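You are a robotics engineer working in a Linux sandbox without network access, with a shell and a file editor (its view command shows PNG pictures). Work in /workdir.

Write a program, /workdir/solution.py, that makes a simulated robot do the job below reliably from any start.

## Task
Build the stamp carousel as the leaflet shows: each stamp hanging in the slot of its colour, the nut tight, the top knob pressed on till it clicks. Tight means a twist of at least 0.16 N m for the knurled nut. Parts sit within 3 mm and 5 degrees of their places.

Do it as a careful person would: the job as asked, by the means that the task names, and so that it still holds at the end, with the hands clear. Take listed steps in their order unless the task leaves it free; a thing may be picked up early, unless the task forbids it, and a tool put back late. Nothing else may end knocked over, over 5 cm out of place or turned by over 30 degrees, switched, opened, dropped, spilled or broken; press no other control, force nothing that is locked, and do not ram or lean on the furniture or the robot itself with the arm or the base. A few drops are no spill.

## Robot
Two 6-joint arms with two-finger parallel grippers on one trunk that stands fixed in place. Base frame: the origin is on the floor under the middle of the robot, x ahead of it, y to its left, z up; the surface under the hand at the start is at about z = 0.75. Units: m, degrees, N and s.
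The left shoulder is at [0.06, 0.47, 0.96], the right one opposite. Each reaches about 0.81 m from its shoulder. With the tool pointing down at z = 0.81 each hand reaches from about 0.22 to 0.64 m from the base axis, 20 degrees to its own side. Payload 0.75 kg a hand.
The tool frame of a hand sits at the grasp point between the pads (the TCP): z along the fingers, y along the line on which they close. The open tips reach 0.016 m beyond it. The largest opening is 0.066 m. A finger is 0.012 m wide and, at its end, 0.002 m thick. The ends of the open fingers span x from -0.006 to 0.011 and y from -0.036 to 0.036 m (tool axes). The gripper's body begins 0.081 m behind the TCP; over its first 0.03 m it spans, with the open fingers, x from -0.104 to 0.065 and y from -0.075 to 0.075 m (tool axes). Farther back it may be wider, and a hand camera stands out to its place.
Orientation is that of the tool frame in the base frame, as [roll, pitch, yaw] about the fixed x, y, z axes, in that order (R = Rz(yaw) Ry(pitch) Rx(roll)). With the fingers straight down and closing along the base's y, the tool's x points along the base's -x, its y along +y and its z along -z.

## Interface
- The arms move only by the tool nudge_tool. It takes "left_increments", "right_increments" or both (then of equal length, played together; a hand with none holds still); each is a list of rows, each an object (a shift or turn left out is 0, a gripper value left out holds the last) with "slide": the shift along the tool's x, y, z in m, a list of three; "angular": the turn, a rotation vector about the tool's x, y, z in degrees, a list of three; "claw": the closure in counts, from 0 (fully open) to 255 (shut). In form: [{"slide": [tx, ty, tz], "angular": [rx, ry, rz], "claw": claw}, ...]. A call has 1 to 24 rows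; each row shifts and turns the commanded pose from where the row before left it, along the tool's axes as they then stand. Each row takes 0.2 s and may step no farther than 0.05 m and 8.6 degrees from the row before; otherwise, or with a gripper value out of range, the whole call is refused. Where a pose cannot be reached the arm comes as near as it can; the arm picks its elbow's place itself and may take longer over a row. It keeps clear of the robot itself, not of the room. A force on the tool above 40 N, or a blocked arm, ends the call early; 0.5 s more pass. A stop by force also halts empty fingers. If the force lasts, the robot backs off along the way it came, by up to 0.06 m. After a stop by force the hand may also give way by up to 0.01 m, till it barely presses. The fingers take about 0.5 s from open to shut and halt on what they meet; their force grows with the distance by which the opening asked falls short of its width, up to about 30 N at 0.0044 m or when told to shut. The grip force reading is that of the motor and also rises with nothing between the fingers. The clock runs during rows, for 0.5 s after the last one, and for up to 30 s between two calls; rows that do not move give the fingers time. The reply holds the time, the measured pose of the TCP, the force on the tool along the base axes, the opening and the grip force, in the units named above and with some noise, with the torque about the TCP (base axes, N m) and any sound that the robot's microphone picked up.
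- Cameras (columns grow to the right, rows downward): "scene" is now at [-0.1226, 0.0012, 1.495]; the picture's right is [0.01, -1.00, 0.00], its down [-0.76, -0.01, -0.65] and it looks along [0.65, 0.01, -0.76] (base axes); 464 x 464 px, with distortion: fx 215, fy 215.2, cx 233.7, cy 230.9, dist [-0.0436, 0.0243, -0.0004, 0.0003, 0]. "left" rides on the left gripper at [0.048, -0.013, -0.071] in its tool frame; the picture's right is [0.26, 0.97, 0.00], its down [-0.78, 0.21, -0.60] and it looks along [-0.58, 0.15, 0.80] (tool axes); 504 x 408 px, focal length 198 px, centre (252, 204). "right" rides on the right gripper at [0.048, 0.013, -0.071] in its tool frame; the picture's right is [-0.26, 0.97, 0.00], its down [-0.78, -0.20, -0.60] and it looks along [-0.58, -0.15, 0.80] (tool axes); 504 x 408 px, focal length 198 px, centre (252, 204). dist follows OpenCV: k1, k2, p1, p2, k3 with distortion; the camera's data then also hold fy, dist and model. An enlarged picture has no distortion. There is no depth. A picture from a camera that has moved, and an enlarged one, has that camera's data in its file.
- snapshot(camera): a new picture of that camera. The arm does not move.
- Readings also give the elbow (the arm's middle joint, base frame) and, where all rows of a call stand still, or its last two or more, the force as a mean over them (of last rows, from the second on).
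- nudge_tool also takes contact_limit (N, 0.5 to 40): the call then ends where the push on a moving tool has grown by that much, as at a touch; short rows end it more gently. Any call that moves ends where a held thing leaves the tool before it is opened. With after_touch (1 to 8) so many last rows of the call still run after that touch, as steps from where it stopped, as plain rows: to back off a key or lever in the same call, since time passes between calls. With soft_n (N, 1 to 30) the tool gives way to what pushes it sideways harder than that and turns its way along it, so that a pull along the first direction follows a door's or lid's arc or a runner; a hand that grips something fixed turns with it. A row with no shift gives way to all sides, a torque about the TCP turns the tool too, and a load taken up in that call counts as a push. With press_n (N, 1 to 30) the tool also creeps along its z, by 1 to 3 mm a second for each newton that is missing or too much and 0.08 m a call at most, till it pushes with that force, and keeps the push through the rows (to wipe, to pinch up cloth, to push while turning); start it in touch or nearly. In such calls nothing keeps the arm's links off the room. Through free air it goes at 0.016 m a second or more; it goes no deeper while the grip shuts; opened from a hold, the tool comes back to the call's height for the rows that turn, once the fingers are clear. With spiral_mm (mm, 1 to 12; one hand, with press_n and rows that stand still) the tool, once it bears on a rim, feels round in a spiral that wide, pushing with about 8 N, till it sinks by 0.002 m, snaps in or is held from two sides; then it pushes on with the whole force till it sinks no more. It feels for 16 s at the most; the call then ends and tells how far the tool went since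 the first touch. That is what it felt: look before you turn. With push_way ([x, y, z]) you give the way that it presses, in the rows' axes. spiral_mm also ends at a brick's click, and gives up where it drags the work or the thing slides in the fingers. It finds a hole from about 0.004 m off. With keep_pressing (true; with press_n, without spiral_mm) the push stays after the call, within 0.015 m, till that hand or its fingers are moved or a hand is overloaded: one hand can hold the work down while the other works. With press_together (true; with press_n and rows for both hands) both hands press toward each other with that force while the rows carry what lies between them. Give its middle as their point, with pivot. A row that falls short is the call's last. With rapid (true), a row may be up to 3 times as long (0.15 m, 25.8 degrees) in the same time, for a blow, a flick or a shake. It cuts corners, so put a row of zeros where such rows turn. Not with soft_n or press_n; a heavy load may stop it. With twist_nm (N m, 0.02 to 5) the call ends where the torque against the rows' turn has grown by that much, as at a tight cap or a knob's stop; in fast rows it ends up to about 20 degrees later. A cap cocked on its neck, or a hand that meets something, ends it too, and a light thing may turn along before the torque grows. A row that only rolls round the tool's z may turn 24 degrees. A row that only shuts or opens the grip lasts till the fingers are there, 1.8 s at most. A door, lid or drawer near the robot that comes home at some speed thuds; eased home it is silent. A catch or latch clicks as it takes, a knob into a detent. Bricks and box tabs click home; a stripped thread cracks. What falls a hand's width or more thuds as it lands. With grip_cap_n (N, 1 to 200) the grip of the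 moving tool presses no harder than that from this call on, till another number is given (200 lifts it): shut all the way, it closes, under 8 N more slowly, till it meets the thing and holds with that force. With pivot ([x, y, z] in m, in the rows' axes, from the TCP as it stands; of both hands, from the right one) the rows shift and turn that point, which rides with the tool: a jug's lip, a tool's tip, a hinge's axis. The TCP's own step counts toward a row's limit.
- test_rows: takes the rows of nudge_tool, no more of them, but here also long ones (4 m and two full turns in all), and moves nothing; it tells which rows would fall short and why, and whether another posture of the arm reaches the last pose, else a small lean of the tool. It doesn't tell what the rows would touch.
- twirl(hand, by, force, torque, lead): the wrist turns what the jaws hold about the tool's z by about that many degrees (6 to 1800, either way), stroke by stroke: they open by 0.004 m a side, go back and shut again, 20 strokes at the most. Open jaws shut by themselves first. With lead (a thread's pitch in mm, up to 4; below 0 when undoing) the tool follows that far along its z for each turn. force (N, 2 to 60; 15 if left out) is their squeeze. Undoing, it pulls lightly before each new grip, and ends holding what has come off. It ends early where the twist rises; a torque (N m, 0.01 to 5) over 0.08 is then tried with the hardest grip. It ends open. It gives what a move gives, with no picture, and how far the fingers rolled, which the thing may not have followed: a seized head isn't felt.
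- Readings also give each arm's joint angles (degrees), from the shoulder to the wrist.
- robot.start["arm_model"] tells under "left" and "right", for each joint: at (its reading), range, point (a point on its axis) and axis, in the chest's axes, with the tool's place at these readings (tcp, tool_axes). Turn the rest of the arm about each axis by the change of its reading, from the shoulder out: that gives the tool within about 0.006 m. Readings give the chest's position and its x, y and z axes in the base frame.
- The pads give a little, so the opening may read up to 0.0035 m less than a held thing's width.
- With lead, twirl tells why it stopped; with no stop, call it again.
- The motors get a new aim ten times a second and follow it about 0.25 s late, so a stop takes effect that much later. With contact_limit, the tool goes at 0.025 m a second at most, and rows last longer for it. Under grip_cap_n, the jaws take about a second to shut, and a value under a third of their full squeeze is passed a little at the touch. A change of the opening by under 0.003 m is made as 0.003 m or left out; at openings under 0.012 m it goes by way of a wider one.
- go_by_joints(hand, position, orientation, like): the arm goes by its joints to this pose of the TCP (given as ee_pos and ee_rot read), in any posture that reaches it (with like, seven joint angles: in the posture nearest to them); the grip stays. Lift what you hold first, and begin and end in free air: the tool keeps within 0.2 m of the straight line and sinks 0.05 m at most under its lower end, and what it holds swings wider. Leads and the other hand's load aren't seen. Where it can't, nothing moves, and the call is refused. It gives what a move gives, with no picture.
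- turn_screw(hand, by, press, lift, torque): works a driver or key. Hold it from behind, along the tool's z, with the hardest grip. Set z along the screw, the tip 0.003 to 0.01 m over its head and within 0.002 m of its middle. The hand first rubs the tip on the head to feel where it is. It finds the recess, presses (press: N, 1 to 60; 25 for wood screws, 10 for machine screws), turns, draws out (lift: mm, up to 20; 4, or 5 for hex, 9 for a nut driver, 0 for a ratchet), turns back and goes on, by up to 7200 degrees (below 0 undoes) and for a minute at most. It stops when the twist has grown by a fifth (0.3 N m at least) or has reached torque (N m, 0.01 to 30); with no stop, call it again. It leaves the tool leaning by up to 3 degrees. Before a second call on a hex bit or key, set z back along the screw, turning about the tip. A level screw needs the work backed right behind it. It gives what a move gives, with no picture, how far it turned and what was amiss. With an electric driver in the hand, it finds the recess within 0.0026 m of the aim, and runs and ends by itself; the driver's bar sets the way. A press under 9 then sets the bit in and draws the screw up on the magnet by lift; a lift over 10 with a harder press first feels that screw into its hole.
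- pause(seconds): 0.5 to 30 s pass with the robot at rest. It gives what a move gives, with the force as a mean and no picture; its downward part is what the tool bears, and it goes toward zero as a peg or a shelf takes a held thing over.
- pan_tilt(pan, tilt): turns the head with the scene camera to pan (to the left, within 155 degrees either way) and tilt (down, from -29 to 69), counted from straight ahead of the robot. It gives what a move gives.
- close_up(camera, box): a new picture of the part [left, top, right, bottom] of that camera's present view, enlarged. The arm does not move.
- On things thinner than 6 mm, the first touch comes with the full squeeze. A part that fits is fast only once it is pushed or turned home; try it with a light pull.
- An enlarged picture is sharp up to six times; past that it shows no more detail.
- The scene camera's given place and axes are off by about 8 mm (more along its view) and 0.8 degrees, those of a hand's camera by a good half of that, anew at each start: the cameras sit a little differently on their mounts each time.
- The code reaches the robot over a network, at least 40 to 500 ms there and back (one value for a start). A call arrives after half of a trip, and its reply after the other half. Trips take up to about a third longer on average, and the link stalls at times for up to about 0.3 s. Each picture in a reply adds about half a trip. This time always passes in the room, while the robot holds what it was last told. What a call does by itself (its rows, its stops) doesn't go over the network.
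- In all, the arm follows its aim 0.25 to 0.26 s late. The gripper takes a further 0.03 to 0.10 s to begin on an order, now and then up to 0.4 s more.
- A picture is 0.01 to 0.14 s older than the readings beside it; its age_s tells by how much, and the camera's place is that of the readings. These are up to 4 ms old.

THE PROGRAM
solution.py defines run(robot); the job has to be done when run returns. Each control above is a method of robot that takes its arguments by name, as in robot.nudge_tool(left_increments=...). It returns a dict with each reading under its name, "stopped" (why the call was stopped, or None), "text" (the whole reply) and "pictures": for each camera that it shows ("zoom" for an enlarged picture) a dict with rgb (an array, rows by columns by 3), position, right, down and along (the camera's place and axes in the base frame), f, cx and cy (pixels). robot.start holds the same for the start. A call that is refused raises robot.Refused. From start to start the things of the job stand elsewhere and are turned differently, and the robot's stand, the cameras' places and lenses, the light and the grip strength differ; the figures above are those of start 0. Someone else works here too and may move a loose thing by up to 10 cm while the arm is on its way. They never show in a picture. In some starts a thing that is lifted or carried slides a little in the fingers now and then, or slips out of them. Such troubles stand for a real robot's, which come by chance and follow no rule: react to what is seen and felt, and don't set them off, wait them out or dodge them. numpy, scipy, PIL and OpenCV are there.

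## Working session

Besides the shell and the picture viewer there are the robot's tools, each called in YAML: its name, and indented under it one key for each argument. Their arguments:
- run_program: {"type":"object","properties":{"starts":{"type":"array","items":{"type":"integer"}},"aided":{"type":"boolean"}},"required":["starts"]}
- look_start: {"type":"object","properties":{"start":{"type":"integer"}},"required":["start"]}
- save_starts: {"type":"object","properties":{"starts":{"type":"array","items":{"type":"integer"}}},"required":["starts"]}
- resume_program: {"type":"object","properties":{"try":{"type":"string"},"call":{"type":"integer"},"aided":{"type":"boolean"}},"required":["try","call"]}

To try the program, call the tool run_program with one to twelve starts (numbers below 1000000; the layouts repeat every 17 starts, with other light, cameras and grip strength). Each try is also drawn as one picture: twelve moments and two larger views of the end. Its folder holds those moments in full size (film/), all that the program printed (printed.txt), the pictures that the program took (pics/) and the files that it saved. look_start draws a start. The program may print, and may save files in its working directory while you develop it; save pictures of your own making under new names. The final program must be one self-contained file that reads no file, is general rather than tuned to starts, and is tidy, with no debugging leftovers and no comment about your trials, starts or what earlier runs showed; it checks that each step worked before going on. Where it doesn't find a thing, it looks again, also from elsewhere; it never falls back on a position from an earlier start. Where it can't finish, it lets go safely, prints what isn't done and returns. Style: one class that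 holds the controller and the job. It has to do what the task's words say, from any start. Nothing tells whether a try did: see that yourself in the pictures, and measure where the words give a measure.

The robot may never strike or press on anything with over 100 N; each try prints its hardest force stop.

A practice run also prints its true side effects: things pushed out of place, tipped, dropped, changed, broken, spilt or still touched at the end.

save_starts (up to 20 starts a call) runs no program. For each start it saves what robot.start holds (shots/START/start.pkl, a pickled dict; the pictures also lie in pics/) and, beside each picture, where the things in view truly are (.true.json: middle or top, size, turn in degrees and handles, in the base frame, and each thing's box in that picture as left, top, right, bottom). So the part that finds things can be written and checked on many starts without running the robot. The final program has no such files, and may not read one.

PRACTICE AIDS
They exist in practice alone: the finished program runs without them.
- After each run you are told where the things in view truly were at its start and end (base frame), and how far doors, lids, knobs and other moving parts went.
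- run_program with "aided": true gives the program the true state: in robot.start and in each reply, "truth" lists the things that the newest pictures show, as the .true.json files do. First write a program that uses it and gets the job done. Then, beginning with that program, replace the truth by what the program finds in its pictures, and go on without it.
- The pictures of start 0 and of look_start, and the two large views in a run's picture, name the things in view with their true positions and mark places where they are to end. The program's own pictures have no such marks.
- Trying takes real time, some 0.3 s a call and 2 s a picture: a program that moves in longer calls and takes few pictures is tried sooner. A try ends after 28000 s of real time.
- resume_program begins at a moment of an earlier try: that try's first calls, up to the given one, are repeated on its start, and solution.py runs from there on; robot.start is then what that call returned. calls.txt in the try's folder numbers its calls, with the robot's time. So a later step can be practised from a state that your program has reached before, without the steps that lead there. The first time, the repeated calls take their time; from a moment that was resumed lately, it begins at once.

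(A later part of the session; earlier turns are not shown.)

```bash
cd /workdir; cat dev/src/60_handle*
```

```text
    # ------------------------------------------------------------------ taking and setting down

    def grip(self, kind, tilt):
        """The hold in which the part's axis is so many degrees off the tool's."""
        depth, up = self.GRIPS[kind][1] * MM, self.bare(tilt).up
        pad = np.array([2.5 * MM, 0, self.TIPS * MM - depth / 2])
        lowest = ((np.array([[-5, 0, self.TIPS], [9, 0, self.TIPS]]) * MM - pad) @ up).min()
        top = lowest + depth if abs(tilt) < 45 else depth / 2
        return Record(point=pad + up * (top - self.shapes[kind].height), up=up)

    def tilted(self, hold, tilt):
        """The hold's point with the tool at this tilt, however the part then leans."""
        return Record(point=hold.point, up=self.bare(tilt).up)

    def tilt_for(self, arm, kind, point, least=0, turn=0):
        """The least tilt at which the arm can hold a part at this point."""
        tilt = least
        while tilt < 59 and self.stretch(arm, self.pose(arm, point, self.grip(kind, tilt), turn)) > self.STRETCH:
            tilt += 1
        return tilt

    def grasp_room(self, arm, thing, pose):
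        """How far the open hand stays from the other parts, and all but its fingers from the trays' rims."""
        points = self.hull(arm, self.GRIPS[thing.kind][0] * MM + self.PLAY)
        return min(self.clearance([pose, self.shifted(pose, UP * 0.04)], points, self.obstacles([thing.name])),
                   self.clearance([pose], points[points[:, 2] < -0.045], np.zeros((0, 4)), self.RIM - 8 * MM))

    def roughness(self, view, spots):
        """How much the picture changes from one of a grid of spots to the next; zero where they are out of sight."""
        image = cv2.remap(cv2.GaussianBlur(view.rgb.astype(np.float32), (0, 0), 1.2),
                          self.project(view, spots).astype(np.float32), None, cv2.INTER_LINEAR,
                          borderMode=cv2.BORDER_REPLICATE)
        image = np.log(cv2.GaussianBlur(image, (0, 0), 1) + 10)
        return np.linalg.norm([cv2.Sobel(image, cv2.CV_32F, k, 1 - k) / 8 for k in (0, 1)], axis=(0, 3))

    def best_turn(self, arm, thing, tilt, view=None):
        """The turn of the hand that gives its fingers the most room, and that room. The view shows rims and pegs."""
        hold, radius = self.grip(thing.kind, tilt), self.shapes[thing.kind].radius
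        if view:
            grid = self.grid(radius + 0.02, MM)
            spots = thing.position + UP * 6 * MM + grid
            flat = spots.reshape(-1, 3)
            hidden = ~self.in_sight(view, flat) | self.behind(flat - thing.position, view.position - thing.position,
                                                              self.shapes[thing.kind].bulk)
            rough = self.roughness(view, spots) * (cv2.dilate(hidden.reshape(spots.shape[:2]) * 1.0, np.ones((7, 7))) == 0)
        options = []
        for turn in (0, 30, -30, 60, -60, 85, -85):
            pose = self.pose(arm, thing.position, hold, turn)
            if turn == 0 or self.comfortable(arm, pose):
                room = self.grasp_room(arm, thing, pose)
                cost = abs(turn) / 90 + max(0.008 - room, 0) / MM + 5 * self.failed_grasps.count((thing.name, turn))
                if view:
                    along = np.abs(grid @ pose.rotation[:, 1]) - radius
                    under = (along > 0) & (along < 0.014) & (np.abs(grid @ self.cross(pose.rotation[:, 1], UP)) < 0.012)
                    cost += min(np.percentile(rough[under], 95) / 0.04, 4)
                options.append((cost, turn, room))
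        return min(options)[1:]

    def lose(self, thing):
        thing.place = "lost"
        raise RuntimeError(f"the {thing.name} is not where it was")

    def pick(self, arm, name, tilt, lift=0.02):
        """Looks at an upright part from above and takes it."""
        thing = self.things[name]
        width, depth = np.array(self.GRIPS[thing.kind]) * MM
        hold, low = self.grip(thing.kind, tilt), self.shapes[thing.kind].height - depth < 0.015 and name not in self.DISCS
        self.open_to(arm, width + self.PLAY)
        turn, seen_at = self.best_turn(arm, thing, tilt)[0], None
        while turn != seen_at:
            self.travel(arm, self.within_reach(arm, self.pose(arm, thing.position + UP * (depth + 0.03), hold, turn)))
            view = self.close_look(arm, thing, 0.02 if low else 8 * MM)
            thing = self.things[name] = self.confirm([view], thing) or self.lose(thing)
            first, seen_at = seen_at is None, turn
            if low and first:
                turn = self.best_turn(arm, thing, tilt, view)[0]
        if thing.kind == "stamp":
            self.check_colour(view, thing)
            thing.position, thing.rotation = self.shoulder_of(thing) - UP * self.SHOULDER * MM, np.eye(3)
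        elif thing.kind in ("nut", "knob"):
            other = self.recognise([view], thing)
            if other.rotation[2, 2] < np.cos(15 * DEG) and self.explained([view], other) > self.explained([view], thing) + 20:
                self.lose(thing)
        self.failed_grasps.append((name, turn))
        self.grasp(arm, thing, self.pose(arm, thing.position, hold, turn), lift)
        self.failed_grasps.pop()

    def check_colour(self, view, stamp):
        """Makes sure that a stamp has the colour it was taken for; if not, it trades names with the one that has."""
        names = [name for name, thing in self.things.items()
                 if thing is stamp or thing.kind == "stamp" and thing.place != "slot"]
        costs = dict(zip(names, self.unlike(self.shade([view], stamp), names)))
        name, true = stamp.name, min(costs, key=costs.get)
        if costs[name] > costs[true] + 0.35 and stamp.place != "slot":
            self.things[name], self.things[true] = self.things[true], stamp
            self.things[name].name, stamp.name = name, true
            raise RuntimeError(f"the stamp that was taken for {name} is {true}")

    def grips(self, arm, thing):
        return -6 * MM < arm.width - self.GRIPS[thing.kind][0] * MM < 2 * MM

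    def hold_on(self, arm, thing):
        """How the thing sits in fingers that have just shut on it."""
        position, rotation = self.tool(arm)
        return Record(thing=thing, point=(thing.position - position) @ rotation * [1, 0, 1],
                      rotation=rotation.T @ thing.rotation, up=thing.rotation[:, 2] @ rotation)

    def grasp(self, arm, thing, pose, lift=0.02):
        """Lowers the open hand to the pose, shuts it on the thing, lifts it and measures how it sits."""
        width, depth = np.array(self.GRIPS[thing.kind]) * MM
        above = self.shifted(pose, UP * (depth + 4 * MM))
        self.move(arm, above, tolerance=(1.5, 3))
        self.move(arm, pose, pace=5 * MM)
        if self.miss(arm, pose)[2] > -5 * MM:
            self.settle(arm, pose, (0.9, 1.5))
        if self.miss(arm, pose)[2] > -3 * MM:
            self.open_to(arm, 0)
        if not self.grips(arm, thing):
            self.open_to(arm, width + self.PLAY)
            self.move(arm, above)
            raise RuntimeError(f"the fingers do not get hold of the {thing.name}")
        thing.place, arm.held = "hand", self.hold_on(arm, thing)
        self.move(arm, self.shifted(self.present(arm, arm.held.point), UP * lift), pace=5 * MM)
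        self.measure_hold(arm)

    def measure_hold(self, arm):
        """Checks that the hand holds its part, and finds how the part sits in the fingers."""
        held, thing = arm.held, arm.held.thing
        if not self.grips(arm, thing):
            raise RuntimeError(f"the {thing.name} is not in the hand")
        view = self.close_look(arm, thing)
        position, rotation = view.tool
        level = rotation @ np.array([self.cross(np.eye(3)[1], held.up), [0, 1, 0], held.up]).T
        trials = []
        for drop, lean in product((0, -3, 3, 6, 10), (0, 6, -6, 12, -12, 18, -18, 24, -24)):
            guess, top = self.moved(thing, -UP * drop * MM), 2 * (self.middle(thing) - thing.position)
            swing = self.spin(level[:, 1] * lean * DEG)
            guess.position, guess.rotation = guess.position + top - swing @ top, swing @ guess.rotation
            guess = self.search([view], guess, 3 * MM if trials else MM)
            trials.append(self.fit([view], guess, (3, 2, 3), (1, 4, 3 * (thing.kind in self.DISCS)),
                                   (2, 1.2, 0.7, 0.5, 0.5), level))
            if trials[0].quality > 0.66:
                break
        found = self.likeliest([view], trials)
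        if found.quality < 0.35:
            raise RuntimeError(f"the {thing.name} does not sit right in the hand")
        thing.position, thing.rotation = found.position, found.rotation
        held.point, held.rotation = (found.position - position) @ rotation, rotation.T @ found.rotation
        held.up = held.rotation[:, 2]
        return found

    def release(self, arm, place, rise):
        """Stops pressing, opens the fingers and lifts the hand by rise."""
        thing, local = arm.held.thing, arm.held.point
        self.follow(arm, [self.present(arm, local)], rest=1)
        thing.place, arm.held = place, None
        self.open_to(arm, self.GRIPS[thing.kind][0] * MM + self.PLAY)
        self.move(arm, self.within_reach(arm, self.shifted(self.present(arm, local), UP * rise)), pace=0.01)

    def put_down(self, arm, spot, tilt=None):
        """Sets the held part down on the desk or a tray: upright, or as it leans with the tool at this tilt."""
        thing = arm.held.thing

        def lowered(height):
            pose = self.pose(arm, np.r_[spot, 0], arm.held if tilt is None else self.tilted(arm.held, tilt))
            return self.shifted(pose, UP * (height - ((self.carried(arm) - pose.local) @ pose.rotation[2]).min()))

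        self.travel(arm, lowered(self.RIM + 0.005))
        self.measure_hold(arm)
        self.move(arm, lowered(self.DESK - 0.5 * MM), pace=4 * MM)
        self.release(arm, "desk" if tilt is None else "lost", self.GRIPS[thing.kind][1] * MM + 0.02)
        if tilt is None:
            thing.position[2] = min((self.DESK, self.TRAY), key=lambda z: abs(z - thing.position[2]))
            thing.rotation = self.upright(thing.rotation)

    def upright(self, rotation):
        return self.spin(UP * np.arctan2(rotation[1, 0], rotation[0, 0]))

    def free_spot(self, thing, side, uses):
        """A flat, empty spot in front of the foot, about side to the left, for the thing and for these arms and tilts."""
        for arm in self.arms:
            self.park(arm)
        foot, step, radius = self.things["foot"].position, 2 * MM, self.shapes[thing.kind].radius
        centre = np.array([foot[0] - 0.05, side, self.DESK + 2 * MM])
        spots = centre + self.grid(0.19, step)
        size = 2 * int((radius + 0.014) / step) + 1
        rough = cv2.dilate(self.roughness(self.look(self.head, centre, 0.2), spots),
                           cv2.getStructuringElement(cv2.MORPH_ELLIPSE, (size, size)))
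        spots, rough = spots[::6, ::6].reshape(-1, 3), rough[::6, ::6].ravel()
        others = self.obstacles([thing.name])
        gap = (np.hypot(spots[:, :1] - others[:, 0], spots[:, 1:2] - others[:, 1]) - others[:, 2]).min(axis=1) - radius
        outside = (np.abs(spots[:, 0] - centre[0]) > 0.11) | (np.abs(spots[:, 1] - foot[1] + 0.07) > 0.5)
        cost = rough / 0.04 + 100 * ((gap < 0.015) | outside) + np.abs(spots[:, 1] - side) / 0.4
        cost += 5 * (np.hypot(*(spots - foot)[:, :2].T) < 0.12 + radius)
        for arm, tilt in uses:
            reach, wrist = np.hypot(*(spots - arm.shoulder)[:, :2].T), self.HAND * np.sin(tilt * DEG)
            cost += np.maximum(reach - (0.57 if tilt >= 0 else 0.52 + wrist), 0) / (0.05 if tilt >= 0 else 0.02)
            cost += np.maximum(self.FOLDED + wrist - reach, 0) / 0.01
        best = np.inf, None
        for index in np.argsort(cost)[:300]:
            if cost[index] > best[0] - 0.05:
                break
            total = cost[index]
            for arm, tilt in uses:
                tilt = self.tilt_for(arm, thing.kind, spots[index] + UP * 0.03, tilt) if tilt >= 0 else tilt
                pose = self.pose(arm, spots[index], self.grip(thing.kind, tilt))
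                total += max(0.012 - self.grasp_room(arm, thing, pose), 0) / MM + 20 * (self.stretch(arm, pose) > self.STRETCH)
            best = min(best, (total, index))
        return spots[best[1]]

    def stand_up(self, name):
        """Takes a part that leans or lies and sets it down upright, or else on its side and in line with the arm."""
        thing = self.things[name]
        arm, axis, width = self.nearer(thing.position), thing.rotation[:, 2], self.GRIPS[thing.kind][0] * MM + self.PLAY
        lean, points = np.degrees(np.arccos(np.clip(axis[2], -1, 1))), self.hull(arm, width)
        facing = np.angle(complex(*axis[:2]) / complex(*(thing.position - arm.shoulder)[:2]), deg=True) * (lean < 170)
        floor = self.DESK + (self.TRAY - self.DESK) * (self.resting(thing.kind, (0, 0), self.DESK, lean * DEG).position[2]
                                                       < thing.position[2] - 2.5 * MM)
        options = []
        for sign, turn in ((1, facing), (-1, facing - np.copysign(180, facing)), *[(-1, 0)] * int(lean >= 170)):
            for tilt in range(-35, 46, 5):
                skew = tilt + sign * lean
                pose = self.pose(arm, thing.position, self.tilted(self.grip(thing.kind, skew), tilt), turn)
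                pose.point[2] += max(floor + 1.5 * MM - (pose.point[2] + (points - pose.local) @ pose.rotation[2]).min(), 0)
                if pose.point[2] < thing.position[2] + 5 * MM and self.comfortable(arm, pose):
                    cost = abs(skew - 10) + abs(turn) / 10 + 15 * max(4 - self.grasp_room(arm, thing, pose) / MM, 0)
                    options.append((cost + 20 * self.failed_grasps.count((name, sign, tilt)), sign, tilt, skew, pose))
        if not options:
            raise RuntimeError(f"the {name} lies out of reach")
        _, sign, tilt, skew, pose = min(options, key=lambda option: option[0])
        steepest = 60 if self.shapes[thing.kind].height > 0.03 else 45
        ending = np.clip(skew, -35, steepest)
        lays = bool(abs(skew - ending) > 16)
        if lays:
            ending = np.clip(skew - np.copysign(90, skew), -35, 45)
        spot = self.free_spot(thing, 0.6 * arm.shoulder[1], [(arm, int(ending))] + [(arm, -35 if skew > 0 else 45)] * lays)
        self.open_to(arm, width)
        self.travel(arm, self.within_reach(arm, self.shifted(pose, UP * 0.045)))
        found = self.confirm([self.close_look(arm, thing)], thing, tilt=3) or self.lose(thing)
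        self.things[name] = found
        self.failed_grasps.append((name, sign, tilt))
        self.grasp(arm, found, self.shifted(pose, (self.middle(found) - self.middle(thing)) * [1, 1, 0]))
        self.failed_grasps.pop()
        self.put_down(arm, spot[:2], ending)

    def ready(self, name):
        """Makes sure that a loose part's place is known and that it stands upright."""
        for _ in range(5):
            if self.things[name].place == "lost":
                self.find(name)
            if self.is_upright(self.things[name]):
                return
            self.stand_up(name)
        raise RuntimeError(f"the {name} does not stay upright")

    def easy_tilt(self, arm, thing, least):
        """The tilt, no less than least, at which this arm can well take a thing from where it stands, or None."""
        tilt = self.tilt_for(arm, thing.kind, thing.position + UP * 0.03, least)
        return tilt if tilt <= max(least, self.EASY_TILT) and self.best_turn(arm, thing, tilt)[1] > 3 * MM else None

    def shift_aside(self, name, taker, tilt):
        """Moves a part to a free spot, where the taker can get it at this tilt."""
        self.ready(name)
        thing = self.things[name]
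        giver = self.nearer(thing.position) if self.easy_tilt(taker, thing, 0) is None else taker
        carry = self.tilt_for(giver, thing.kind, thing.position + UP * 0.03)
        side = 0.5 * taker.shoulder[1] if giver is taker else min(self.things["foot"].position[1] / 2, 0.04)
        spot = self.free_spot(thing, side, [(giver, carry), (taker, tilt)])
        self.pick(giver, name, self.tilt_for(giver, thing.kind, spot + UP * 0.03, carry))
        self.put_down(giver, spot[:2])

    def fetch(self, arm, name, tilt):
        """Gets a part into this hand, at no less than this tilt, if need be by way of a spot on the desk."""
        self.ready(name)
        if self.easy_tilt(arm, self.things[name], tilt) is None:
            self.shift_aside(name, arm, tilt)
        self.pick(arm, name, self.tilt_for(arm, self.kind_of(name), self.things[name].position + UP * 0.03, tilt))
```

```bash
cd /workdir; cat dev/src/70_job*
```

```text
    # ------------------------------------------------------------------ parts on the post

    def seat_of(self, name):
        """Where a part of the stack comes to rest."""
        below = self.STACK[:self.STACK.index(name)]
        return self.things["foot"].position + UP * (self.DOME * MM + sum(self.shapes[part].height for part in below))

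    def tip(self):
        return self.things["foot"].position + UP * self.shapes["foot"].height

    def shift_foot(self, shift):
        for name, thing in self.things.items():
            if name == "foot" or thing.place in ("post", "slot"):
                self.things[name] = self.moved(thing, shift * [1, 1, 0])

    def foot_stays(self):
        """Whether the scene camera shows the foot where it is thought to be; if not, its new place is noted."""
        parts = [self.things["foot"]] + [self.make_thing(name + " rim", self.seat_of(name)) for name in self.DISCS
                                         if self.things[name].place == "post"]
        view, step = self.look(self.head, self.middle(parts[0]), 0.19), 1.5 * MM
        shifts = self.grid(0.12, step).reshape(-1, 3)
        scores = np.mean([self.evidence(view, part, shifts, step) for part in parts], axis=0)
        if scores.max() < max(scores[np.linalg.norm(shifts, axis=1) < 8 * MM].max() + 0.06, 0.25):
            return True
        self.shift_foot(shifts[scores.argmax()])
        return False

    def worker(self, kind, source, point, least=0):
        """The arm for work at point(arm) and the tilt it needs: the one nearer the source, unless that has to tilt much."""
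        tilts = {arm.name: self.tilt_for(arm, kind, point(arm), least) for arm in self.arms}
        arm = self.nearer(source)
        if tilts[arm.name] > max(self.EASY_TILT, min(tilts.values()) + 6):
            arm = self.other(arm)
        return arm, tilts[arm.name]

    def find_tip(self, arm, tilt):
        """The post's flat top as this arm's camera sees it from two sides, found along with the uppermost part."""
        views, post = [], self.make_thing("post", self.tip(), "foot")
        self.open_to(arm, self.OPENING)
        for aside in (0.02, -0.02):
            pose = self.pose(arm, post.position + UP * 0.03, self.bare(tilt, 16 * MM))
            self.travel(arm, self.within_reach(arm, self.shifted(pose, pose.rotation[:, 1] * aside)))
            views.append(self.close_look(arm, post, 0.014))
        parts = [post] + [self.things[name] for name in self.STACK[3:] if self.things[name].place == "post"][-1:]
        shifts = np.vstack([self.grid(10 * MM, MM / 2).reshape(-1, 3) + UP * rise * MM for rise in (-3, -1.5, 0, 1.5, 3)])
        top = post.position + np.vstack([self.circle(radius * MM, 0)[0] for radius in (1, 2.2)])
        scores = sum(self.evidence(view, part, shifts, MM / 2, True) for view, part in product(views, parts))
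        scores -= 0.3 * sum(self.mottle(view, top + shifts[:, None]) for view in views)
        fits = [self.fit(views, self.moved(post, shifts[k]), (2, 2, 1), reaches=(0.7, 0.5, 0.5)) for k in np.argsort(-scores)[:4]]
        post = max(fits, key=lambda fit: self.explained(views, fit))
        if post.quality < 0.22:
            raise RuntimeError("the post is not where it was")
        self.shift_foot(post.position - self.tip())
        return post.position

    def enter(self, arm, tip, depth):
        """Turns the held part down over the tip of the post, feeling around if it does not go on."""
        self.travel(arm, self.pose(arm, tip + UP * 8 * MM, arm.held, 15), margin=0.012)
        if not self.foot_stays():
            raise RuntimeError("the foot has moved")
        around = [radius * np.array([np.cos(angle), np.sin(angle), 0]) for radius, count in ((0, 2), (1.2, 6), (2.4, 9))
                  for angle in np.arange(count) * 2 * np.pi / count]
        for offset in around:
            point = tip + offset * MM
            self.measure_hold(arm)
            self.move(arm, self.pose(arm, point + UP * 3 * MM, arm.held, 15), pace=4 * MM, tolerance=(0.5, 1.5))
            poses = [self.pose(arm, point + UP * height, arm.held, turn)
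                     for height, turn in zip(np.linspace(2 * MM, -depth, 8), np.linspace(12, -15, 8))]
            self.follow(arm, poses)
            miss = self.measure_hold(arm).position - tip
            if miss[2] < -depth / 2 and np.hypot(*miss[:2]) < 5 * MM:
                return point
            self.move(arm, self.pose(arm, point + UP * 5 * MM, arm.held), pace=4 * MM)
        raise RuntimeError(f"the {arm.held.thing.name} does not go onto the post")

    def find_on_post(self, arm, name, tilt):
        """Looks for a part on the post, at its seat and above. Returns how far above its seat it is, or None."""
        thing, seat = self.things[name], self.seat_of(name)
        guess = Record(**{**vars(thing), "position": seat, "rotation": self.upright(thing.rotation)})
        self.open_to(arm, self.OPENING)
        self.travel(arm, self.viewpoint(arm, self.middle(guess), max(tilt, 20), 0, 0.08, 0.018))
        view = self.close_look(arm, guess, 0.02)
        guesses = [self.search([view], self.moved(guess, UP * height), 2 * MM, yaws=self.yaws(guess))
                   for height in np.arange(0, min(self.tip()[2] - seat[2], 0.06) + 4 * MM, 2 * MM)]
        found = self.fit([view], max(guesses, key=lambda trial: trial.score), (1, 1, 3), (2, 2, 3 * (name in self.DISCS)))
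        if found.quality < 0.4:
            thing.place = "lost"
            return None
        found.place, self.things[name] = "post", found
        return found.position[2] - seat[2]

    def bring(self, name, depth):
        """Fetches a part of the stack and starts it on the post. Returns the arm, its tilt and the post's tip."""
        self.ready(name)
        arm, tilt = self.worker(name, self.things[name].position, lambda arm: self.tip() + UP * 8 * MM)
        tip = self.find_tip(arm, tilt)
        self.fetch(arm, name, tilt)
        return arm, tilt, self.enter(arm, tip, depth)

    def height_on_post(self, name):
        """How far above its seat a part is that was last seen at the post, or None if it is not on it."""
        thing = self.things[name]
        if np.hypot(*(thing.position - self.tip())[:2]) > 0.02:
            return None
        arm = self.nearer(self.tip())
        return self.find_on_post(arm, name, self.tilt_for(arm, thing.kind, self.seat_of(name)))

    def thread(self, name, stop=0.0):
        """Puts a part over the post and lets it down to its seat, or to stop metres above."""
        if name == "large disc":
            self.make_room(self.things["foot"].position, self.DISCS[name].rim * MM, name, self.right)
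        height = self.height_on_post(name)
        if height is None or height > stop + 6 * MM:
            arm, tilt, tip = self.bring(name, 7 * MM)
            palm = (arm.held.point[2] + 0.074) / -arm.held.up[2]
            bottom = max(self.seat_of(name)[2] + (stop - 3 * MM if stop else MM), tip[2] - palm)
            self.move(arm, self.pose(arm, np.r_[tip[:2], bottom], arm.held), pace=6 * MM)
            self.release(arm, "post", max(tip[2] + 0.03 - bottom - self.shapes[name].height, 0.03))
            self.things[name].position = self.seat_of(name)
            height = self.find_on_post(arm, name, tilt)
        if height is None or height > stop + 6 * MM:
            raise RuntimeError(f"the {name} is not down on the post")

    def twist(self, arm):
        """The torque with which the wrist turns the held part clockwise about the vertical."""
        axis = self.reading(arm)[1][:, 2]
        return np.dot(self.state[arm.name + "_torque"], axis) / axis[2]

    def stroke(self, arm, hold, path, first, last, push=0.0):
        """Turns the hand about the vertical from first to last, with the hold at the point path(turn)."""
        turns = np.linspace(first, last, int(abs(last - first) / (4 if push else 8)) + 2)[1:]
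        self.follow(arm, [self.pose(arm, path(turn), hold, turn) for turn in turns], push=push)

    def tighten(self, name):
        """Puts the nut on and screws it down, stroke by stroke, until the wrist feels it go tight."""
        self.thread(name, self.THREAD * MM)
        arm, nut = self.nearer(self.tip()), self.things[name]
        sweep = 75 if self.tilt_for(arm, name, nut.position) == 0 else 45
        grip = self.grip(name, self.tilt_for(arm, name, nut.position + UP * 5 * MM, turn=sweep))
        width, home, twists = self.GRIPS[name][0] * MM + self.PLAY, nut.position, []
        self.open_to(arm, width)
        self.travel(arm, self.within_reach(arm, self.pose(arm, nut.position + UP * 0.025, grip, sweep)))
        for _ in range(int(self.THREAD / self.PITCH * 360 / sweep)):
            nut = self.confirm([self.close_look(arm, nut)], nut, 3 * MM) or self.lose(self.things[name])
            self.shift_foot(nut.position - self.tip())
            self.things[name] = nut
            self.move(arm, self.pose(arm, nut.position - UP * MM, grip, sweep), pace=4 * MM, tolerance=(1.2, 2.5))
            self.open_to(arm, 0)
            if not self.grips(arm, nut):
                raise RuntimeError("the fingers do not get hold of the nut")
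            tight = self.screw(arm, nut, home, sweep, twists)
            self.open_to(arm, width)
            if tight:
                self.move(arm, self.within_reach(arm, self.shifted(self.present(arm, grip.point), UP * 0.03)))
                if nut.position[2] > self.seat_of(name)[2] + 4 * MM:
                    raise RuntimeError("the nut jams above its seat")
                return
            nut = self.moved(nut, -UP * self.PITCH * MM * sweep / 180)
            self.stroke(arm, grip, lambda _: nut.position, -sweep, sweep)
        raise RuntimeError("the nut does not go tight")

    def screw(self, arm, nut, home, sweep, twists):
        """One stroke with the nut in the fingers, which also keeps the foot from creeping away from home.

        Notes the twists that it feels and returns whether the last two were those of a tight nut.
        """
        hold = self.hold_on(arm, nut)
        start = self.present(arm, hold.point).point
        way = np.clip((home - nut.position) / 2, -3 * MM, 3 * MM) * [1, 1, 0] - UP * self.PITCH * MM * sweep / 180

        def rise(count):
            return min(twists[-count:]) - min(np.median(twists[:12]), 0.1) if len(twists) >= count else 0

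        turn, tight = sweep, False
        while turn > -sweep and not tight:
            snug = rise(1) > self.TIGHT / 2
            step = min(8 if snug else 25, turn + sweep)
            self.stroke(arm, hold, lambda at: start + way * (sweep - at) / (2 * sweep), turn, turn - step, 7 if snug else 4)
            turn -= step
            twists.append(self.twist(arm))
            tight = rise(2) >= self.TIGHT
        self.follow(arm, [self.present(arm, hold.point)], rest=1)
        return tight

    def press_on(self, name):
        """Puts the knob on the post and presses harder and harder until it clicks."""
        height = self.height_on_post(name)
        if height is None or not self.clicked:
            self.clicked = False
            if height is None:
                arm, tilt, _ = self.bring(name, 4 * MM)
            else:
                arm = self.nearer(self.tip())
                tilt = self.tilt_for(arm, name, self.tip())
                self.pick(arm, name, tilt, 0)
            spot = arm.held.thing.position[:2]
            for push in (4, 8, 12, 16, 20, 24, 28, 32):
                if not self.clicked:
                    self.follow(arm, [self.pose(arm, np.r_[spot, arm.held.thing.position[2]], arm.held)], 4, push)
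            self.release(arm, "post", 0.04)
            height = self.find_on_post(arm, name, tilt)
        if height is None or height > 6 * MM or not self.clicked:
            raise RuntimeError(f"the {name} has not clicked on")

    # ------------------------------------------------------------------ stamps

    def hanging(self, disc, slot, radius=None):
        """Where the base of a stamp is that hangs in a slot, at its seat or radius mm from the post."""
        return self.slot_point(disc, slot, radius or self.DISCS[disc.kind].seat) - UP * self.SHOULDER * MM

    def shoulder_of(self, stamp):
        """The middle of the underside of a stamp's cap."""
        return stamp.position + stamp.rotation[:, 2] * self.SHOULDER * MM

    def bearing_of(self, arm, disc, slot):
        """The angle in degrees from the side of the disc that faces the arm to a slot, anticlockwise."""
        way, front = self.hanging(disc, slot) - disc.position, arm.shoulder - disc.position
        return np.angle(complex(*way[:2]) / complex(*front[:2]), deg=True)

    def turn_disc(self, disc):
        """Notes a new pose of a disc, and of the stamps that hang in it."""
        before, self.things[disc.name] = self.things[disc.name], disc
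        turn = disc.rotation @ before.rotation.T
        for colour in self.DISCS[disc.name].colours:
            stamp = self.things[colour]
            if stamp.place == "slot":
                stamp.position = disc.position + turn @ (stamp.position - before.position)
                stamp.rotation = turn @ stamp.rotation

    def measure_disc(self, view, name):
        known = self.things[name]
        guesses = known, self.search([view], known, 7 * MM, yaws=self.yaws(known))
        disc = self.likeliest([view], [self.fit([view], guess, (3, 3, 1), (2, 2, 3)) for guess in guesses])
        if disc.quality < 0.35:
            raise RuntimeError(f"the {name} is not in its place")
        self.name_slots([view], disc)
        self.turn_disc(disc)
        return disc

    def check_slots(self, arm, name, tilt):
        """Looks at a disc from above. Returns the slots whose stamps are missing or off their seats."""
        centre, model = self.things[name].position, self.DISCS[name]
        front = self.unit((arm.shoulder - centre) * [1, 1, 0])
        self.open_to(arm, self.OPENING)
        for turn in (0, 35):
            self.travel(arm, self.viewpoint(arm, centre + front * 0.025, tilt, turn, 0.1, 0.02))
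            view = self.close_look(arm, self.things[name], 0.012)
            disc, missed = self.measure_disc(view, name), []
            for slot, colour in enumerate(model.colours):
                if self.things[colour].place in ("slot", "lost") and abs(self.bearing_of(arm, disc, slot)) < 100:
                    seat, stamp = self.slot_point(disc, slot, model.seat), self.make_thing("stamp", UP, colour, "slot")
                    stamp.position, stamp.rotation = seat - disc.rotation[:, 2] * self.SHOULDER * MM, disc.rotation
                    outward = self.unit(self.slot_point(disc, slot, model.rim) - seat)
                    guesses = [self.search([view], self.moved(stamp, outward * out * MM), 2 * MM) for out in range(0, 16, 3)]
                    stamp = self.fit([view], max(guesses, key=lambda guess: guess.score), (2, 2, 0.5))
                    if stamp.quality - self.mismatch([view], stamp) > 0.35:
                        self.things[colour] = stamp
                    elif self.things[colour].place == "slot":
                        missed.append(self.things[colour])
            if not missed:
                break
        for stamp in missed:
            stamp.place = "lost"
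        stamps = [self.things[colour] for colour in model.colours]
        return [slot for slot, stamp in enumerate(stamps) if stamp.place != "slot"
                or np.hypot(*(self.shoulder_of(stamp) - self.slot_point(disc, slot, model.seat))[:2]) > 2 * MM]

    def swing(self, arm, disc, slot, angle):
        """Takes the held stamp to the end of its slot, turns the disc with it by angle degrees and sets it down."""
        seat, poses, turned = self.DISCS[disc.name].seat, [], Record(**vars(disc))
        self.move(arm, self.pose(arm, self.hanging(disc, slot, seat - 1) + UP * self.LIFT, arm.held), pace=3 * MM)
        for share in np.linspace(0, 1, int(abs(angle) / 6) + 2):
            turned.rotation = disc.rotation @ self.spin(UP * angle * DEG * share)
            poses.append(self.pose(arm, self.hanging(turned, slot, seat - 0.7) + UP * self.LIFT, arm.held))
        self.follow(arm, poses, rest=1)
        self.turn_disc(turned)
        self.move(arm, self.shifted(poses[-1], -UP * (self.LIFT + MM)), pace=2 * MM)
        self.release(arm, "slot", 0.03)
        stamp = self.things[self.DISCS[disc.name].colours[slot]]
        stamp.position, stamp.rotation = self.hanging(turned, slot), np.eye(3)

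    def slide_in(self, arm, name, slot, tilt):
        """Fetches a slot's stamp and brings its neck into the mouth of the slot."""
        model = self.DISCS[name]
        colour = model.colours[slot]
        self.make_room(self.hanging(self.things[name], slot, model.rim + 20), self.shapes["stamp"].radius + 2 * MM, colour, arm)
        self.fetch(arm, colour, tilt)

        def at(radius):
            return self.pose(arm, self.hanging(self.things[name], slot, radius) + UP * self.LIFT, arm.held)

        for _ in range(3):
            self.travel(arm, self.shifted(at(model.rim + 20), UP * 0.045), margin=0.01)
            self.measure_disc(self.close_look(arm, self.things[name]), name)
            if abs(self.bearing_of(arm, self.things[name], slot)) > 60:
                raise RuntimeError(f"the {name} has turned")
            self.measure_hold(arm)
            self.move(arm, at(model.rim + 20))
            self.move(arm, at(model.rim + 8), pace=5 * MM, tolerance=(0.8, 2))
            self.move(arm, at(model.rim - 6), pace=3 * MM)
            if np.hypot(*(self.measure_hold(arm).position - self.things[name].position)[:2]) < (model.rim - 2) * MM:
                return
            self.move(arm, at(model.rim + 20), pace=5 * MM)
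        raise RuntimeError(f"the {colour} stamp does not go into its slot")

    def hang(self, name):
        """Sees to the open slot that is nearest to the arm. Returns whether all six stamps are on their seats."""
        model, centre = self.DISCS[name], self.seat_of(name) + UP * (self.PLATE - self.SHOULDER) * MM + UP * self.LIFT
        arm, tilt = self.worker("stamp", self.stock, lambda arm: centre + self.unit(
            (arm.shoulder - centre) * [1, 1, 0]) * 0.75 * model.seat * MM, least=8)
        open_slots = self.check_slots(arm, name, tilt)
        if not open_slots:
            return True
        bearings = [self.bearing_of(arm, self.things[name], slot) for slot in range(6)]
        slot = min(open_slots, key=lambda slot: abs(bearings[slot]))
        rest = [other for other in open_slots if other != slot]
        if abs(bearings[slot]) > 42:
            rest, way = [slot], np.sign(bearings[slot])
            slot = max((other for other in range(6) if abs(bearings[other]) <= 42), key=lambda other: way * bearings[other])
        if self.things[model.colours[slot]].place == "slot":
            self.pick(arm, model.colours[slot], tilt, 3 * MM)
        else:
            self.slide_in(arm, name, slot, tilt)
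        disc, angle = self.things[name], 0
        if rest:
            ahead = min((((other - slot + 2.5) % 6 - 2.5) for other in rest), key=abs)
            angle = -np.sign(ahead) * 30 - self.bearing_of(arm, disc, slot)
        self.swing(arm, disc, slot, angle)
        return False

    def make_room(self, centre, radius, spared, taker):
        """Moves aside the loose parts that reach into a circle at the height of the hanging stamps."""
        for name in list(self.things):
            if self.things[name].place == "desk" and name not in ("foot", spared):
                x, y, reach, top = self.obstacles(set(self.things) - {name})[1:].T
                if np.any((np.hypot(x - centre[0], y - centre[1]) < reach + radius + 4 * MM) & (top > max(centre[2], 0.776) - 4 * MM)):
                    self.shift_aside(name, taker, 8)

    # ------------------------------------------------------------------ the job

    def recover(self):
        """Empties the hands safely after a step has gone wrong."""
        for arm in self.arms:
            if arm.held:
                self.empty(arm)
            elif self.tool(arm)[0][2] < self.DESK + self.shapes["foot"].height + 0.03:
                self.open_to(arm, min(arm.width + self.PLAY, self.OPENING) if arm.width > 0.01 else 0.03)
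                self.move(arm, self.within_reach(arm, self.shifted(self.present(arm, np.zeros(3)), UP * 0.04)))
        for arm in self.arms:
            self.park(arm)
        if self.done:
            self.foot_stays()

    def empty(self, arm):
        """Leaves the held part on the post or in a slot if it is there, and else on a free spot of the desk."""
        thing = arm.held.thing
        aside = np.hypot(*(thing.position - self.tip())[:2])
        discs = [self.things[name] for name, model in self.DISCS.items() if thing.name in model.colours]
        if not self.grips(arm, thing):
            self.release(arm, "lost", 0.04)
        elif aside < 5 * MM and thing.position[2] < self.tip()[2] - 3 * MM:
            self.release(arm, "lost", self.tip()[2] + 0.03 - thing.position[2])
        elif discs and aside < (self.DISCS[discs[0].name].rim - 3) * MM and thing.position[2] < discs[0].position[2]:
            self.release(arm, "slot", 0.03)
        else:
            if discs and thing.position[2] < discs[0].position[2] and aside < (self.DISCS[discs[0].name].rim + 19) * MM:
                outward = self.unit((thing.position - self.tip()) * [1, 1, 0])
                self.move(arm, self.shifted(self.present(arm, arm.held.point), outward * 0.022))
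            tilt = int(np.degrees(np.arctan2(-arm.held.up[0], -arm.held.up[2])))
            spot = self.free_spot(thing, 0.7 * arm.shoulder[1], [(arm, np.clip(tilt, 0, 30))])
            self.put_down(arm, spot[:2], None if -10 < tilt < 45 else 0)

    def attempt(self, step, name, tries=7):
        """Runs a step, and again after putting things right whenever it goes wrong."""
        for left in range(tries, 0, -1):
            try:
                if left < tries:
                    self.recover()
                return step(name)
            except self.troubles as trouble:
                self.note(trouble)
                if left == 1:
                    raise

    @staticmethod
    def note(trouble):
        print(f"Trouble: {trouble}.")

    def fill(self, name):
        if not any(self.attempt(self.hang, name) for _ in range(20)):
            raise RuntimeError(f"the stamps do not stay in the {name}")

    def prepare(self, _):
        self.things = {}
        for eye in (*self.arms, self.head):
            eye.errors[:] = 0
        for arm in self.arms:
            self.anchor(arm)
        self.calibrate()
        self.find_small_parts()
        self.survey = []

    def work(self):
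        """Goes through the leaflet's steps, and says which of them are left if one cannot be done."""
        steps = [("find", self.prepare, "parts", 3), ("thread", self.thread, "short sleeve", 7),
                 ("thread", self.thread, "large disc", 7), ("fill", self.fill, "large disc", 1),
                 ("thread", self.thread, "long sleeve", 7), ("thread", self.thread, "small disc", 7),
                 ("fill", self.fill, "small disc", 1), ("thread", self.thread, "washer", 7),
                 ("tighten", self.tighten, "nut", 7), ("press on", self.press_on, "knob", 7)]
        try:
            for _, *step in steps[self.done:]:
                self.attempt(*step)
                self.done += 1
            print("The carousel is built.")
        except self.troubles:
            print("Not done:", "; ".join(f"{verb} the {name}" for verb, _, name, _ in steps[self.done:]))
        try:
            self.attempt(lambda _: self.recover(), "hands", 3)
        except self.troubles:
            print("The hands could not be put away.")
```

```bash
cd /workdir; cat dev/e12.py; echo ------; cat dev/harness.py; echo -----; cat dev/t51.py; echo ----; cat dev/e9.py; echo ----; cat dev/e11.py; echo; cat dev/build.py; cat dev/ed.py; cat dev/rp.py
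```

```text
import re
def run(robot):
    J=begin(robot); arm=J.left; J.anchor(arm); H=J.hull(arm,.04)
    J.travel(arm,J.pose(arm,np.array([.42,.2,.93]),J.bare(0)))
    for y in (0.0,.2,.47):
      for z in (.765,.83):
        for tilt,face in ((0,0),(0,120),(35,0),(-35,150),(55,0)):
            p0=np.array([.42,y,z]); b=np.degrees(np.arctan2(*(p0-arm.shoulder)[1::-1])); turn=face-b if face==0 else -face-b if y<.3 else face
            pose=J.pose(arm,p0,J.bare(tilt),turn); P,R=arm.command
            rows=[{'slide':(R.T@(p0-P)).tolist(),'angular':(J.angle_of(R.T@pose.rotation)/DEG).tolist()}]+[{'slide':(pose.rotation.T@[-.012,0,0]).tolist()}]*23
            t=robot.test_rows(left_increments=rows)['text']; m=re.search(r'row[s]? (\d+)',t)
            k=int(m.group(1)) if m else 0; p=p0-[.012*(k-1),0,0]; W=p+H@pose.rotation.T; i=W[:,0].argmin()
            log(y,z,tilt,int(turn),'row',k,'x %.3f'%p[0],'hull',W[i]/MM,'wrist',(p-pose.rotation[:,2]*.2)/MM,t[:130].replace('\n',' '))
------

import pickle as _pk, time as _time, os as _os, traceback as _tb, glob as _glob
np.set_printoptions(suppress=True,precision=1,linewidth=200)
class Logged:
    """dev only: logs every call"""
    def __init__(s,robot):
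        s.r=robot; s.start=robot.start; s.Refused=robot.Refused; s.n=0; s.f=open('calls.pkl','wb'); s.put('start',{},robot.start)
    def put(s,name,kw,r):
        d={k:v for k,v in r.items() if k!='pictures'}
        d['pictures']={c:{k:(cv2.imencode('.png',v)[1] if k=='rgb' else v) for k,v in p.items()} for c,p in r.get('pictures',{}).items()}
        _pk.dump((name,kw,d),s.f); s.f.flush()
    def __getattr__(s,name):
        def f(**kw):
            s.n+=1
            try: r=getattr(s.r,name)(**kw)
            except s.Refused as e:
                _pk.dump((name,kw,{'refused':str(e)}),s.f); log('REFUSED',name,e); raise
            s.put(name,kw,r)
            x=[l for l in r['text'].split('\n') if not l.startswith(('clock','left_','right_','chest','head','left joints','right joints','pictures'))]
            x=[l for l in x if not l.startswith('stops so far')]
            if x and name not in('snapshot','close_up'): log('TEXT',name,x)
            return r
        return f
_L={}
def log(*a):
    with open('log.txt','a') as f: print(_L['r'].n if 'r' in _L else 0,*a,file=f)
def _overlay(J,view,things,tag):
    im=(255*(view.rgb/255.)**.7).astype(np.uint8)
    for t in things:
        P,_=J.contour(view,t); ok=J.visible(view,t,P)
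        for (u,v),o in zip(J.project(view,P),ok):
            if 0<=u<im.shape[1] and 0<=v<im.shape[0]: im[int(v),int(u)]=(0,255,0) if o else (255,0,0)
    cv2.putText(im,'%d %s'%(_L['r'].n,tag),(4,14),0,.5,(255,255,0)); _os.makedirs('dbg',exist_ok=True); cv2.imwrite('dbg/%04d_%s.jpg'%(_L['r'].n,tag.replace(' ','_')),im[...,::-1],[1,92])
def lean(R): return np.degrees(R[:2,2])
class Dev(StampCarousel):
    seen=[]
    def look(s,*a,**k):
        s.last=super().look(*a,**k); s.seen=s.seen[-20:] if len(s.seen)>60 and 0 else s.seen; s.seen.append(s.last); s.seen[:-4]=[None]*len(s.seen[:-4]); return s.last
    def confirm(s,views,thing,*a,**k):
        f=super().confirm(views,thing,*a,**k)
        log('confirm',thing.name,*(('q%.2f'%f.quality,(f.position-thing.position)/MM,lean(f.rotation),'yaw %.1f'%np.degrees(s.angle_of(f.rotation@thing.rotation.T)[2])) if f else ('NONE',)))
        for i,v in enumerate(views[-2:]): _overlay(s,v,[f or thing],'confirm%d %s'%(i,thing.name))
        return f
    def inspect(s,g):
        n=len(s.seen); f=super().inspect(g); V=s.seen[n:]
        log('inspect',g.name,s.middle(g)/MM,*(('q%.2f m%.2f'%(f.quality,f.quality-s.mismatch(V,f)),s.middle(f)/MM,f.position[2]/MM//.1/10,'axis',f.rotation[:,2]*100) if f else ('NONE',)))
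        for i,v in enumerate(V): _overlay(s,v,[f or g],'inspect%d %s'%(i,g.name))
        return f
    def check_colour(s,view,t):
        names=[n for n,x in s.things.items() if x.kind=='stamp']; c=s.unlike(s.shade([view],t),names); o=np.argsort(c)
        log('colour',t.name,'%.2f'%c[names.index(t.name)],[(names[k],round(c[k],2)) for k in o[:2]].__repr__().replace('np.float64','')); return super().check_colour(view,t)
    def measure_hold(s,arm):
        h=arm.held; p,u=h.point.copy(),h.up.copy()
        try: f=super().measure_hold(arm); log('hold',arm.name,f.name,'q%.2f'%f.quality,'w%.1f'%(arm.width/MM),h.point/MM,'d',(h.point-p)/MM,np.degrees(np.cross(u,h.up))); return f
        finally: _overlay(s,s.last,[h.thing],'hold '+h.thing.name)
    def settle(s,arm,pose,tol):
        n=_L['r'].n; m=s.miss(arm,pose); r=super().settle(arm,pose,tol); log('  settle',m/MM,'->',s.miss(arm,pose)/MM,_L['r'].n-n); return r
    def move(s,arm,pose,*a,**k):
        r=super().move(arm,pose,*a,**k)
        if not k.get('tolerance'): log('  move',pose.point/MM,s.miss(arm,pose)/MM,'F',np.array(s.state[arm.name+'_ft_force']))
        return r
    def pick(s,arm,name,tilt,*a,**k): log('PICK',arm.name,name,tilt,s.things[name].position/MM); return super().pick(arm,name,tilt,*a,**k)
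    def save(s,tag=''):
        pass
        d={k:v for k,v in vars(s).items() if k not in("robot","shapes","last","seen","troubles","studied")}
        sv=d.pop('survey'); _pk.dump(d,open('state_%04d.pkl'%(_L['r'].n),'wb')); log('SAVE',tag,'t=%.0f cpu=%.0f'%(s.state['clock'],_time.process_time()))
def begin(robot,state=None):
    r=_L['r']=Logged(robot)
    if state is None: return Dev(r)
    J=Dev.__new__(Dev); vars(J).update(_pk.load(open(state,'rb'))); J.robot=r; J.troubles=(RuntimeError,ValueError,LookupError,cv2.error,r.Refused); J.failed_grasps=[]; J.survey=[]; J.studied=[]; J.shapes={k:J.make_shape(k) for k in J.PARTS}; r.n=int(state[-8:-4]); return J
def _wrap(name,fmt=lambda r:''):
    def f(s,*a,**k):
        log('>'+name,*[(x.name if hasattr(x,'name') else (x/MM if isinstance(x,np.ndarray) else x)) for x in a if not isinstance(x,(list,)) and not callable(x) and (hasattr(x,'name') or not isinstance(x,Record))])
        r=getattr(StampCarousel,name)(s,*a,**k); t=fmt(r)
        if t!='': log('<'+name,t)
        return r
    setattr(Dev,name,f)
for _n in('find','stand_up','shift_aside','put_down','slide_in','swing','recover','empty','enter','scan'): _wrap(_n)
_wrap('find_on_post',lambda r:'none' if r is None else '%.1f'%(r/MM)); _wrap('foot_stays',str); _wrap('check_slots',str); _wrap('find_tip',lambda r:str(r/MM)); _wrap('free_spot',lambda r:str(r/MM))
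def _attempt(s,step,name,*a):
    if s.done: s.save('before %s %s'%(step.__name__,name))
    return StampCarousel.attempt(s,step,name,*a)
Dev.attempt=_attempt
def _note(s,t): log('TROUBLE',t,'|',' '.join('%s:%d'%(f.name,f.lineno) for f in _tb.extract_tb(t.__traceback__)[1:] if f.name!='f'))
Dev.note=_note
def _twist(s,arm): r=StampCarousel.twist(s,arm); log('   twist %.2f roll %.0f'%(r,np.degrees(arm.q[5]))); return r
Dev.twist=_twist
def _fop(s,arm,name,tilt):
    r=StampCarousel.find_on_post(s,arm,name,tilt); t=s.things[name]; log('on_post',name,'none' if r is None else '%.1f'%(r/MM),'q%.2f'%t.quality,lean(t.rotation)); _overlay(s,s.last,[t],'post '+name); return r
Dev.find_on_post=_fop
def _cs(s,arm,name,tilt):
    r=StampCarousel.check_slots(s,arm,name,tilt); d=s.things[name]; C=s.DISCS[name].colours; H=[(k,s.things[c]) for k,c in enumerate(C) if s.things[c].place=='slot']
    log('slots',arm.name,tilt,r,[(t.name,int(s.bearing_of(arm,d,k)),round(float(t.quality),2),round(float(np.hypot(*(s.shoulder_of(t)-s.slot_point(d,k,s.DISCS[name].seat))[:2])/MM),1)) for k,t in H]); _overlay(s,s.last,[d]+[t for k,t in H],'slots'); return r
Dev.check_slots=_cs
def main(robot,state=None):
    J=begin(robot,state)
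    try: J.work()
    except Exception: log('CRASH',_tb.format_exc()); print('CRASH',_tb.format_exc()[-300:])
    J.save('end'); _overlay(J,J.look(J.head,J.tip()-UP*.08,.11),[],'end')
def _cc(s,S):
    for e in (*s.arms,s.head): m=np.array([x.miss/MM for x in S if x.view.eye is e]); log('CAL',e.name,len(m),int((m<1).sum()),'med %.2f p90 %.2f'%(np.median(m),np.percentile(m,90)) if len(m) else '',np.degrees(e.errors[:6]) if e is not s.head else '')
    StampCarousel.check_calibration(s,S)
Dev.check_calibration=_cc
def _md(s,view,name):
    t=s.things[name]
    try:
        f=StampCarousel.measure_disc(s,view,name); log('disc',name,'q%.2f'%f.quality,(f.position-t.position)/MM,lean(f.rotation),'yaw %.1f'%np.degrees(s.angle_of(f.rotation@t.rotation.T)[2])); return f
    finally: _overlay(s,view,[s.things[name]],'disc')
Dev.measure_disc=_md
def _ft(s,arm,tilt):
    t=s.tip()
    try: r=StampCarousel.find_tip(s,arm,tilt); log('tip',arm.name,tilt,r/MM,(r-t)/MM); return r
    finally: _overlay(s,s.last,[s.make_thing('post',s.tip(),'foot')],'tip')
Dev.find_tip=_ft
-----
from off import *
from rp import full
S=pickle.load(open('surveys.pkl','rb'))
J=StampCarousel.__new__(StampCarousel); J.shapes={k:J.make_shape(k) for k in J.PARTS}; J.head=None; J.studied=[]
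def shape(b,a,w,h,fl=5):
    lines=[]
    for out in np.array([(1,0,0),(-1,0,0),(0,1,0),(0,-1,0)],float):
        along=J.cross(UP,out); half=np.array([b,a,0])*MM; run=np.arange(-abs(along@half)+8*MM,abs(along@half)-7*MM,8*MM)[:,None]*along+out*half
        for inset,z,n1,n2 in ((0,0,-UP,out),(0,h,out,UP),(w,h,UP,-out),(w,fl,-out,-UP)):
            P=run+(UP*z-out*inset)*MM; lines.append((P,*(np.tile(v,(len(P),1)) for v in (along,n1,n2)),np.zeros(len(P),bool)))
    body=Record(section=np.zeros((0,2)),circles=[np.concatenate(p) for p in zip(*lines)])
    return Record(bodies=[body],solids=np.zeros((0,3)),bulk=np.zeros((0,3)),curves=np.zeros((2,0,3)),radius=.19,height=0)
J.shapes['tray']=shape(104,164,4,13.5)
R=[]
for run,th,V in S:
    V=[full(v) for v in V]; J.things=th
    for v in V: v.things=list(th.values())
    sc=[v for v in V if v.eye is None]; hand=[v for v in V if v.eye]
    for grp in ([t for t in th.values() if t.kind=='stamp'],[th[k] for k in J.DISCS]):
        t0=time.time(); c=np.mean([t.position for t in grp],axis=0); t=J.make_thing('tray',[c[0],c[1],J.DESK]); W=J.seeing(sc,t,3)
        g=J.search(W,t,.08,2*MM,np.arange(-20,20.1,1)*DEG); W=J.seeing(V,g,40)[::2]; g=J.search(W,g,10*MM,MM,np.arange(-2,2.1,.5)*DEG); f=J.fit(W,g,(3,3,0),(0,0,2),(1.2,.7))
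        H=[v for v in hand if np.linalg.norm((v.position-f.position)[:2])<.3][::3]
        f2=J.fit(H,f,(3,3,2),(0,0,2),(2,1.2,.7))
        print(run,'score %.2f'%g.score,'yaw %.1f'%np.degrees(np.arctan2(f.rotation[1,0],f.rotation[0,0])),'q%.2f'%f.quality,'hand',(f2.position-f.position)/MM,'q%.2f'%f2.quality,'%.1fs'%(time.time()-t0))
        R.append((run,f2,H))
    for v in V: v.maps={}
pickle.dump([(run,f) for run,f,H in R],open('trays.pkl','wb'))
----
def run(robot): main(robot)
----
def drops(J,names,seed):
    rng=np.random.default_rng(seed)
    def drop(name):
        J.ready(name); t=J.things[name]; arm=J.nearer(t.position); tilt=J.tilt_for(arm,t.kind,t.position+UP*.03)
        spot=J.free_spot(t,rng.uniform(-.25,.15),[(arm,20)])
        J.pick(arm,name,tilt)
        pose=J.pose(arm,spot+UP*.03,J.tilted(arm.held,tilt+38),rng.uniform(-50,50)); J.travel(arm,J.within_reach(arm,pose))
        log('DROP',name,spot/MM); J.open_to(arm,J.OPENING); J.call('pause',seconds=1)
    def stand(name):
        J.ready(name); f=J.inspect(J.things[name]); log('STANDS',name,f is not None and J.is_upright(f))
        if f is None or not J.is_upright(f): J.lose(J.things[name])
    for name in names:
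        try:
            J.done=1; J.attempt(drop,name,2); J.recover(); J.attempt(stand,name,4)
        except J.troubles: log('FAILED',name)
def run(robot):
    J=begin(robot)
    try:
        J.attempt(J.prepare,'parts',2); J.done=1; d=np.hypot(*(J.things['foot'].position-J.left.shoulder)[:2]); log('cwd',_os.getcwd(),d)
        if d<.53: drops(J,['red','long sleeve','black','short sleeve','white','knob'],int(d*1e4))
        else: J.work()
    except Exception: log('CRASH',_tb.format_exc()); print('CRASH',_tb.format_exc()[-300:])
    J.save('end'); _overlay(J,J.look(J.head,J.tip()-UP*.08,.11),[],'end')

import glob,sys
def source(): return ''.join(open(f).read() for f in sorted(glob.glob('/workdir/dev/src/[0-9]*.py')))
def load():
    open('/workdir/dev/core.py','w').write(source()); sys.path.insert(0,'/workdir/dev'); import core; return core
if __name__=='__main__':
    s=source()
    if len(sys.argv)>1: s+='\n'+open('/workdir/dev/harness.py').read()+'\n'+open(sys.argv[1]).read()
    compile(s,'solution.py','exec'); open('/workdir/solution.py','w').write(s); print(len(s.splitlines()),'lines')
import re
def sub(f,a,b):
    f='/workdir/dev/src/'+f; s=open(f).read(); assert s.count(a)==1,(f,a,s.count(a)); open(f,'w').write(s.replace(a,b))
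def method(f,name,new):
    """replace a whole method (decorator included)"""
    f='/workdir/dev/src/'+f; s=open(f).read()
    m=re.search(r'(    @staticmethod\n)?    def %s\(.*?\n(?=\n    (def |@static|# -----)|\Z)'%name,s,re.S); assert m,name
    open(f,'w').write(s[:m.start()]+new.lstrip('\n')+s[m.end()+(0 if new.strip() else 1):])
"""replay a run with its own code from its first checkpoint; hooks may collect data"""
import sys,os,glob,pickle,importlib.util,tempfile,copy,cv2,numpy as np
class Refused(Exception): pass
class End(BaseException): pass
def decode(r):
    r=dict(r); r['pictures']={c:{k:(cv2.imdecode(v,cv2.IMREAD_UNCHANGED) if k=='rgb' else v) for k,v in p.items()} for c,p in r.get('pictures',{}).items()}
    return r
def replay(run,hook,first=None,last=10**9,base=0):
    run=os.path.abspath(run); spec=importlib.util.spec_from_file_location('sol',run+'/solution.py'); M=importlib.util.module_from_spec(spec); spec.loader.exec_module(M)
    states=sorted(glob.glob(run+'/state_*.pkl')); state=states[0] if first is None else [s for s in states if int(s[-8:-4])<=first][-1]
    n0=int(state[-8:-4]); f=open(run+'/calls.pkl','rb'); st=pickle.load(f)
    for _ in range(n0-base): pickle.load(f)
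    os.chdir(tempfile.mkdtemp()); M._overlay=lambda *a:None; M.Dev.save=lambda *a:None
    class Fake:
        def __init__(s): s.start=st[2]; s.Refused=Refused; s.n=n0; s.start=decode(st[2])
        def __getattr__(s,name):
            def g(**kw):
                try: n,k,r=pickle.load(f)
                except EOFError: raise End
                s.n+=1
                if n!=name or s.n>last: print('diverged' if n!=name else 'stop',s.n,n,name); raise End
                if 'refused' in r: raise Refused(r['refused'])
                return decode(r)
            return g
    M.Logged.put=lambda *a:None
    F=Fake(); hook(M,F)
    try: M.main(F,state)
    except End: pass
def slim(view):
    v=copy.copy(view); v.maps={}; v.eye='hand' if view.eye.name!='scene' else None; v.rgb=cv2.imencode('.png',view.rgb)[1]; return v
def full(v):
    v=copy.copy(v); v.maps={}; v.rgb=cv2.imdecode(v.rgb,-1); return v
```

```bash
cd /workdir; sed -i 's/J.anchor(arm); H=/J.anchor(arm); J.anchor(J.right); H=/' dev/e12.py; python3 dev/build.py dev/e12.py
```

```text
2060 lines
```

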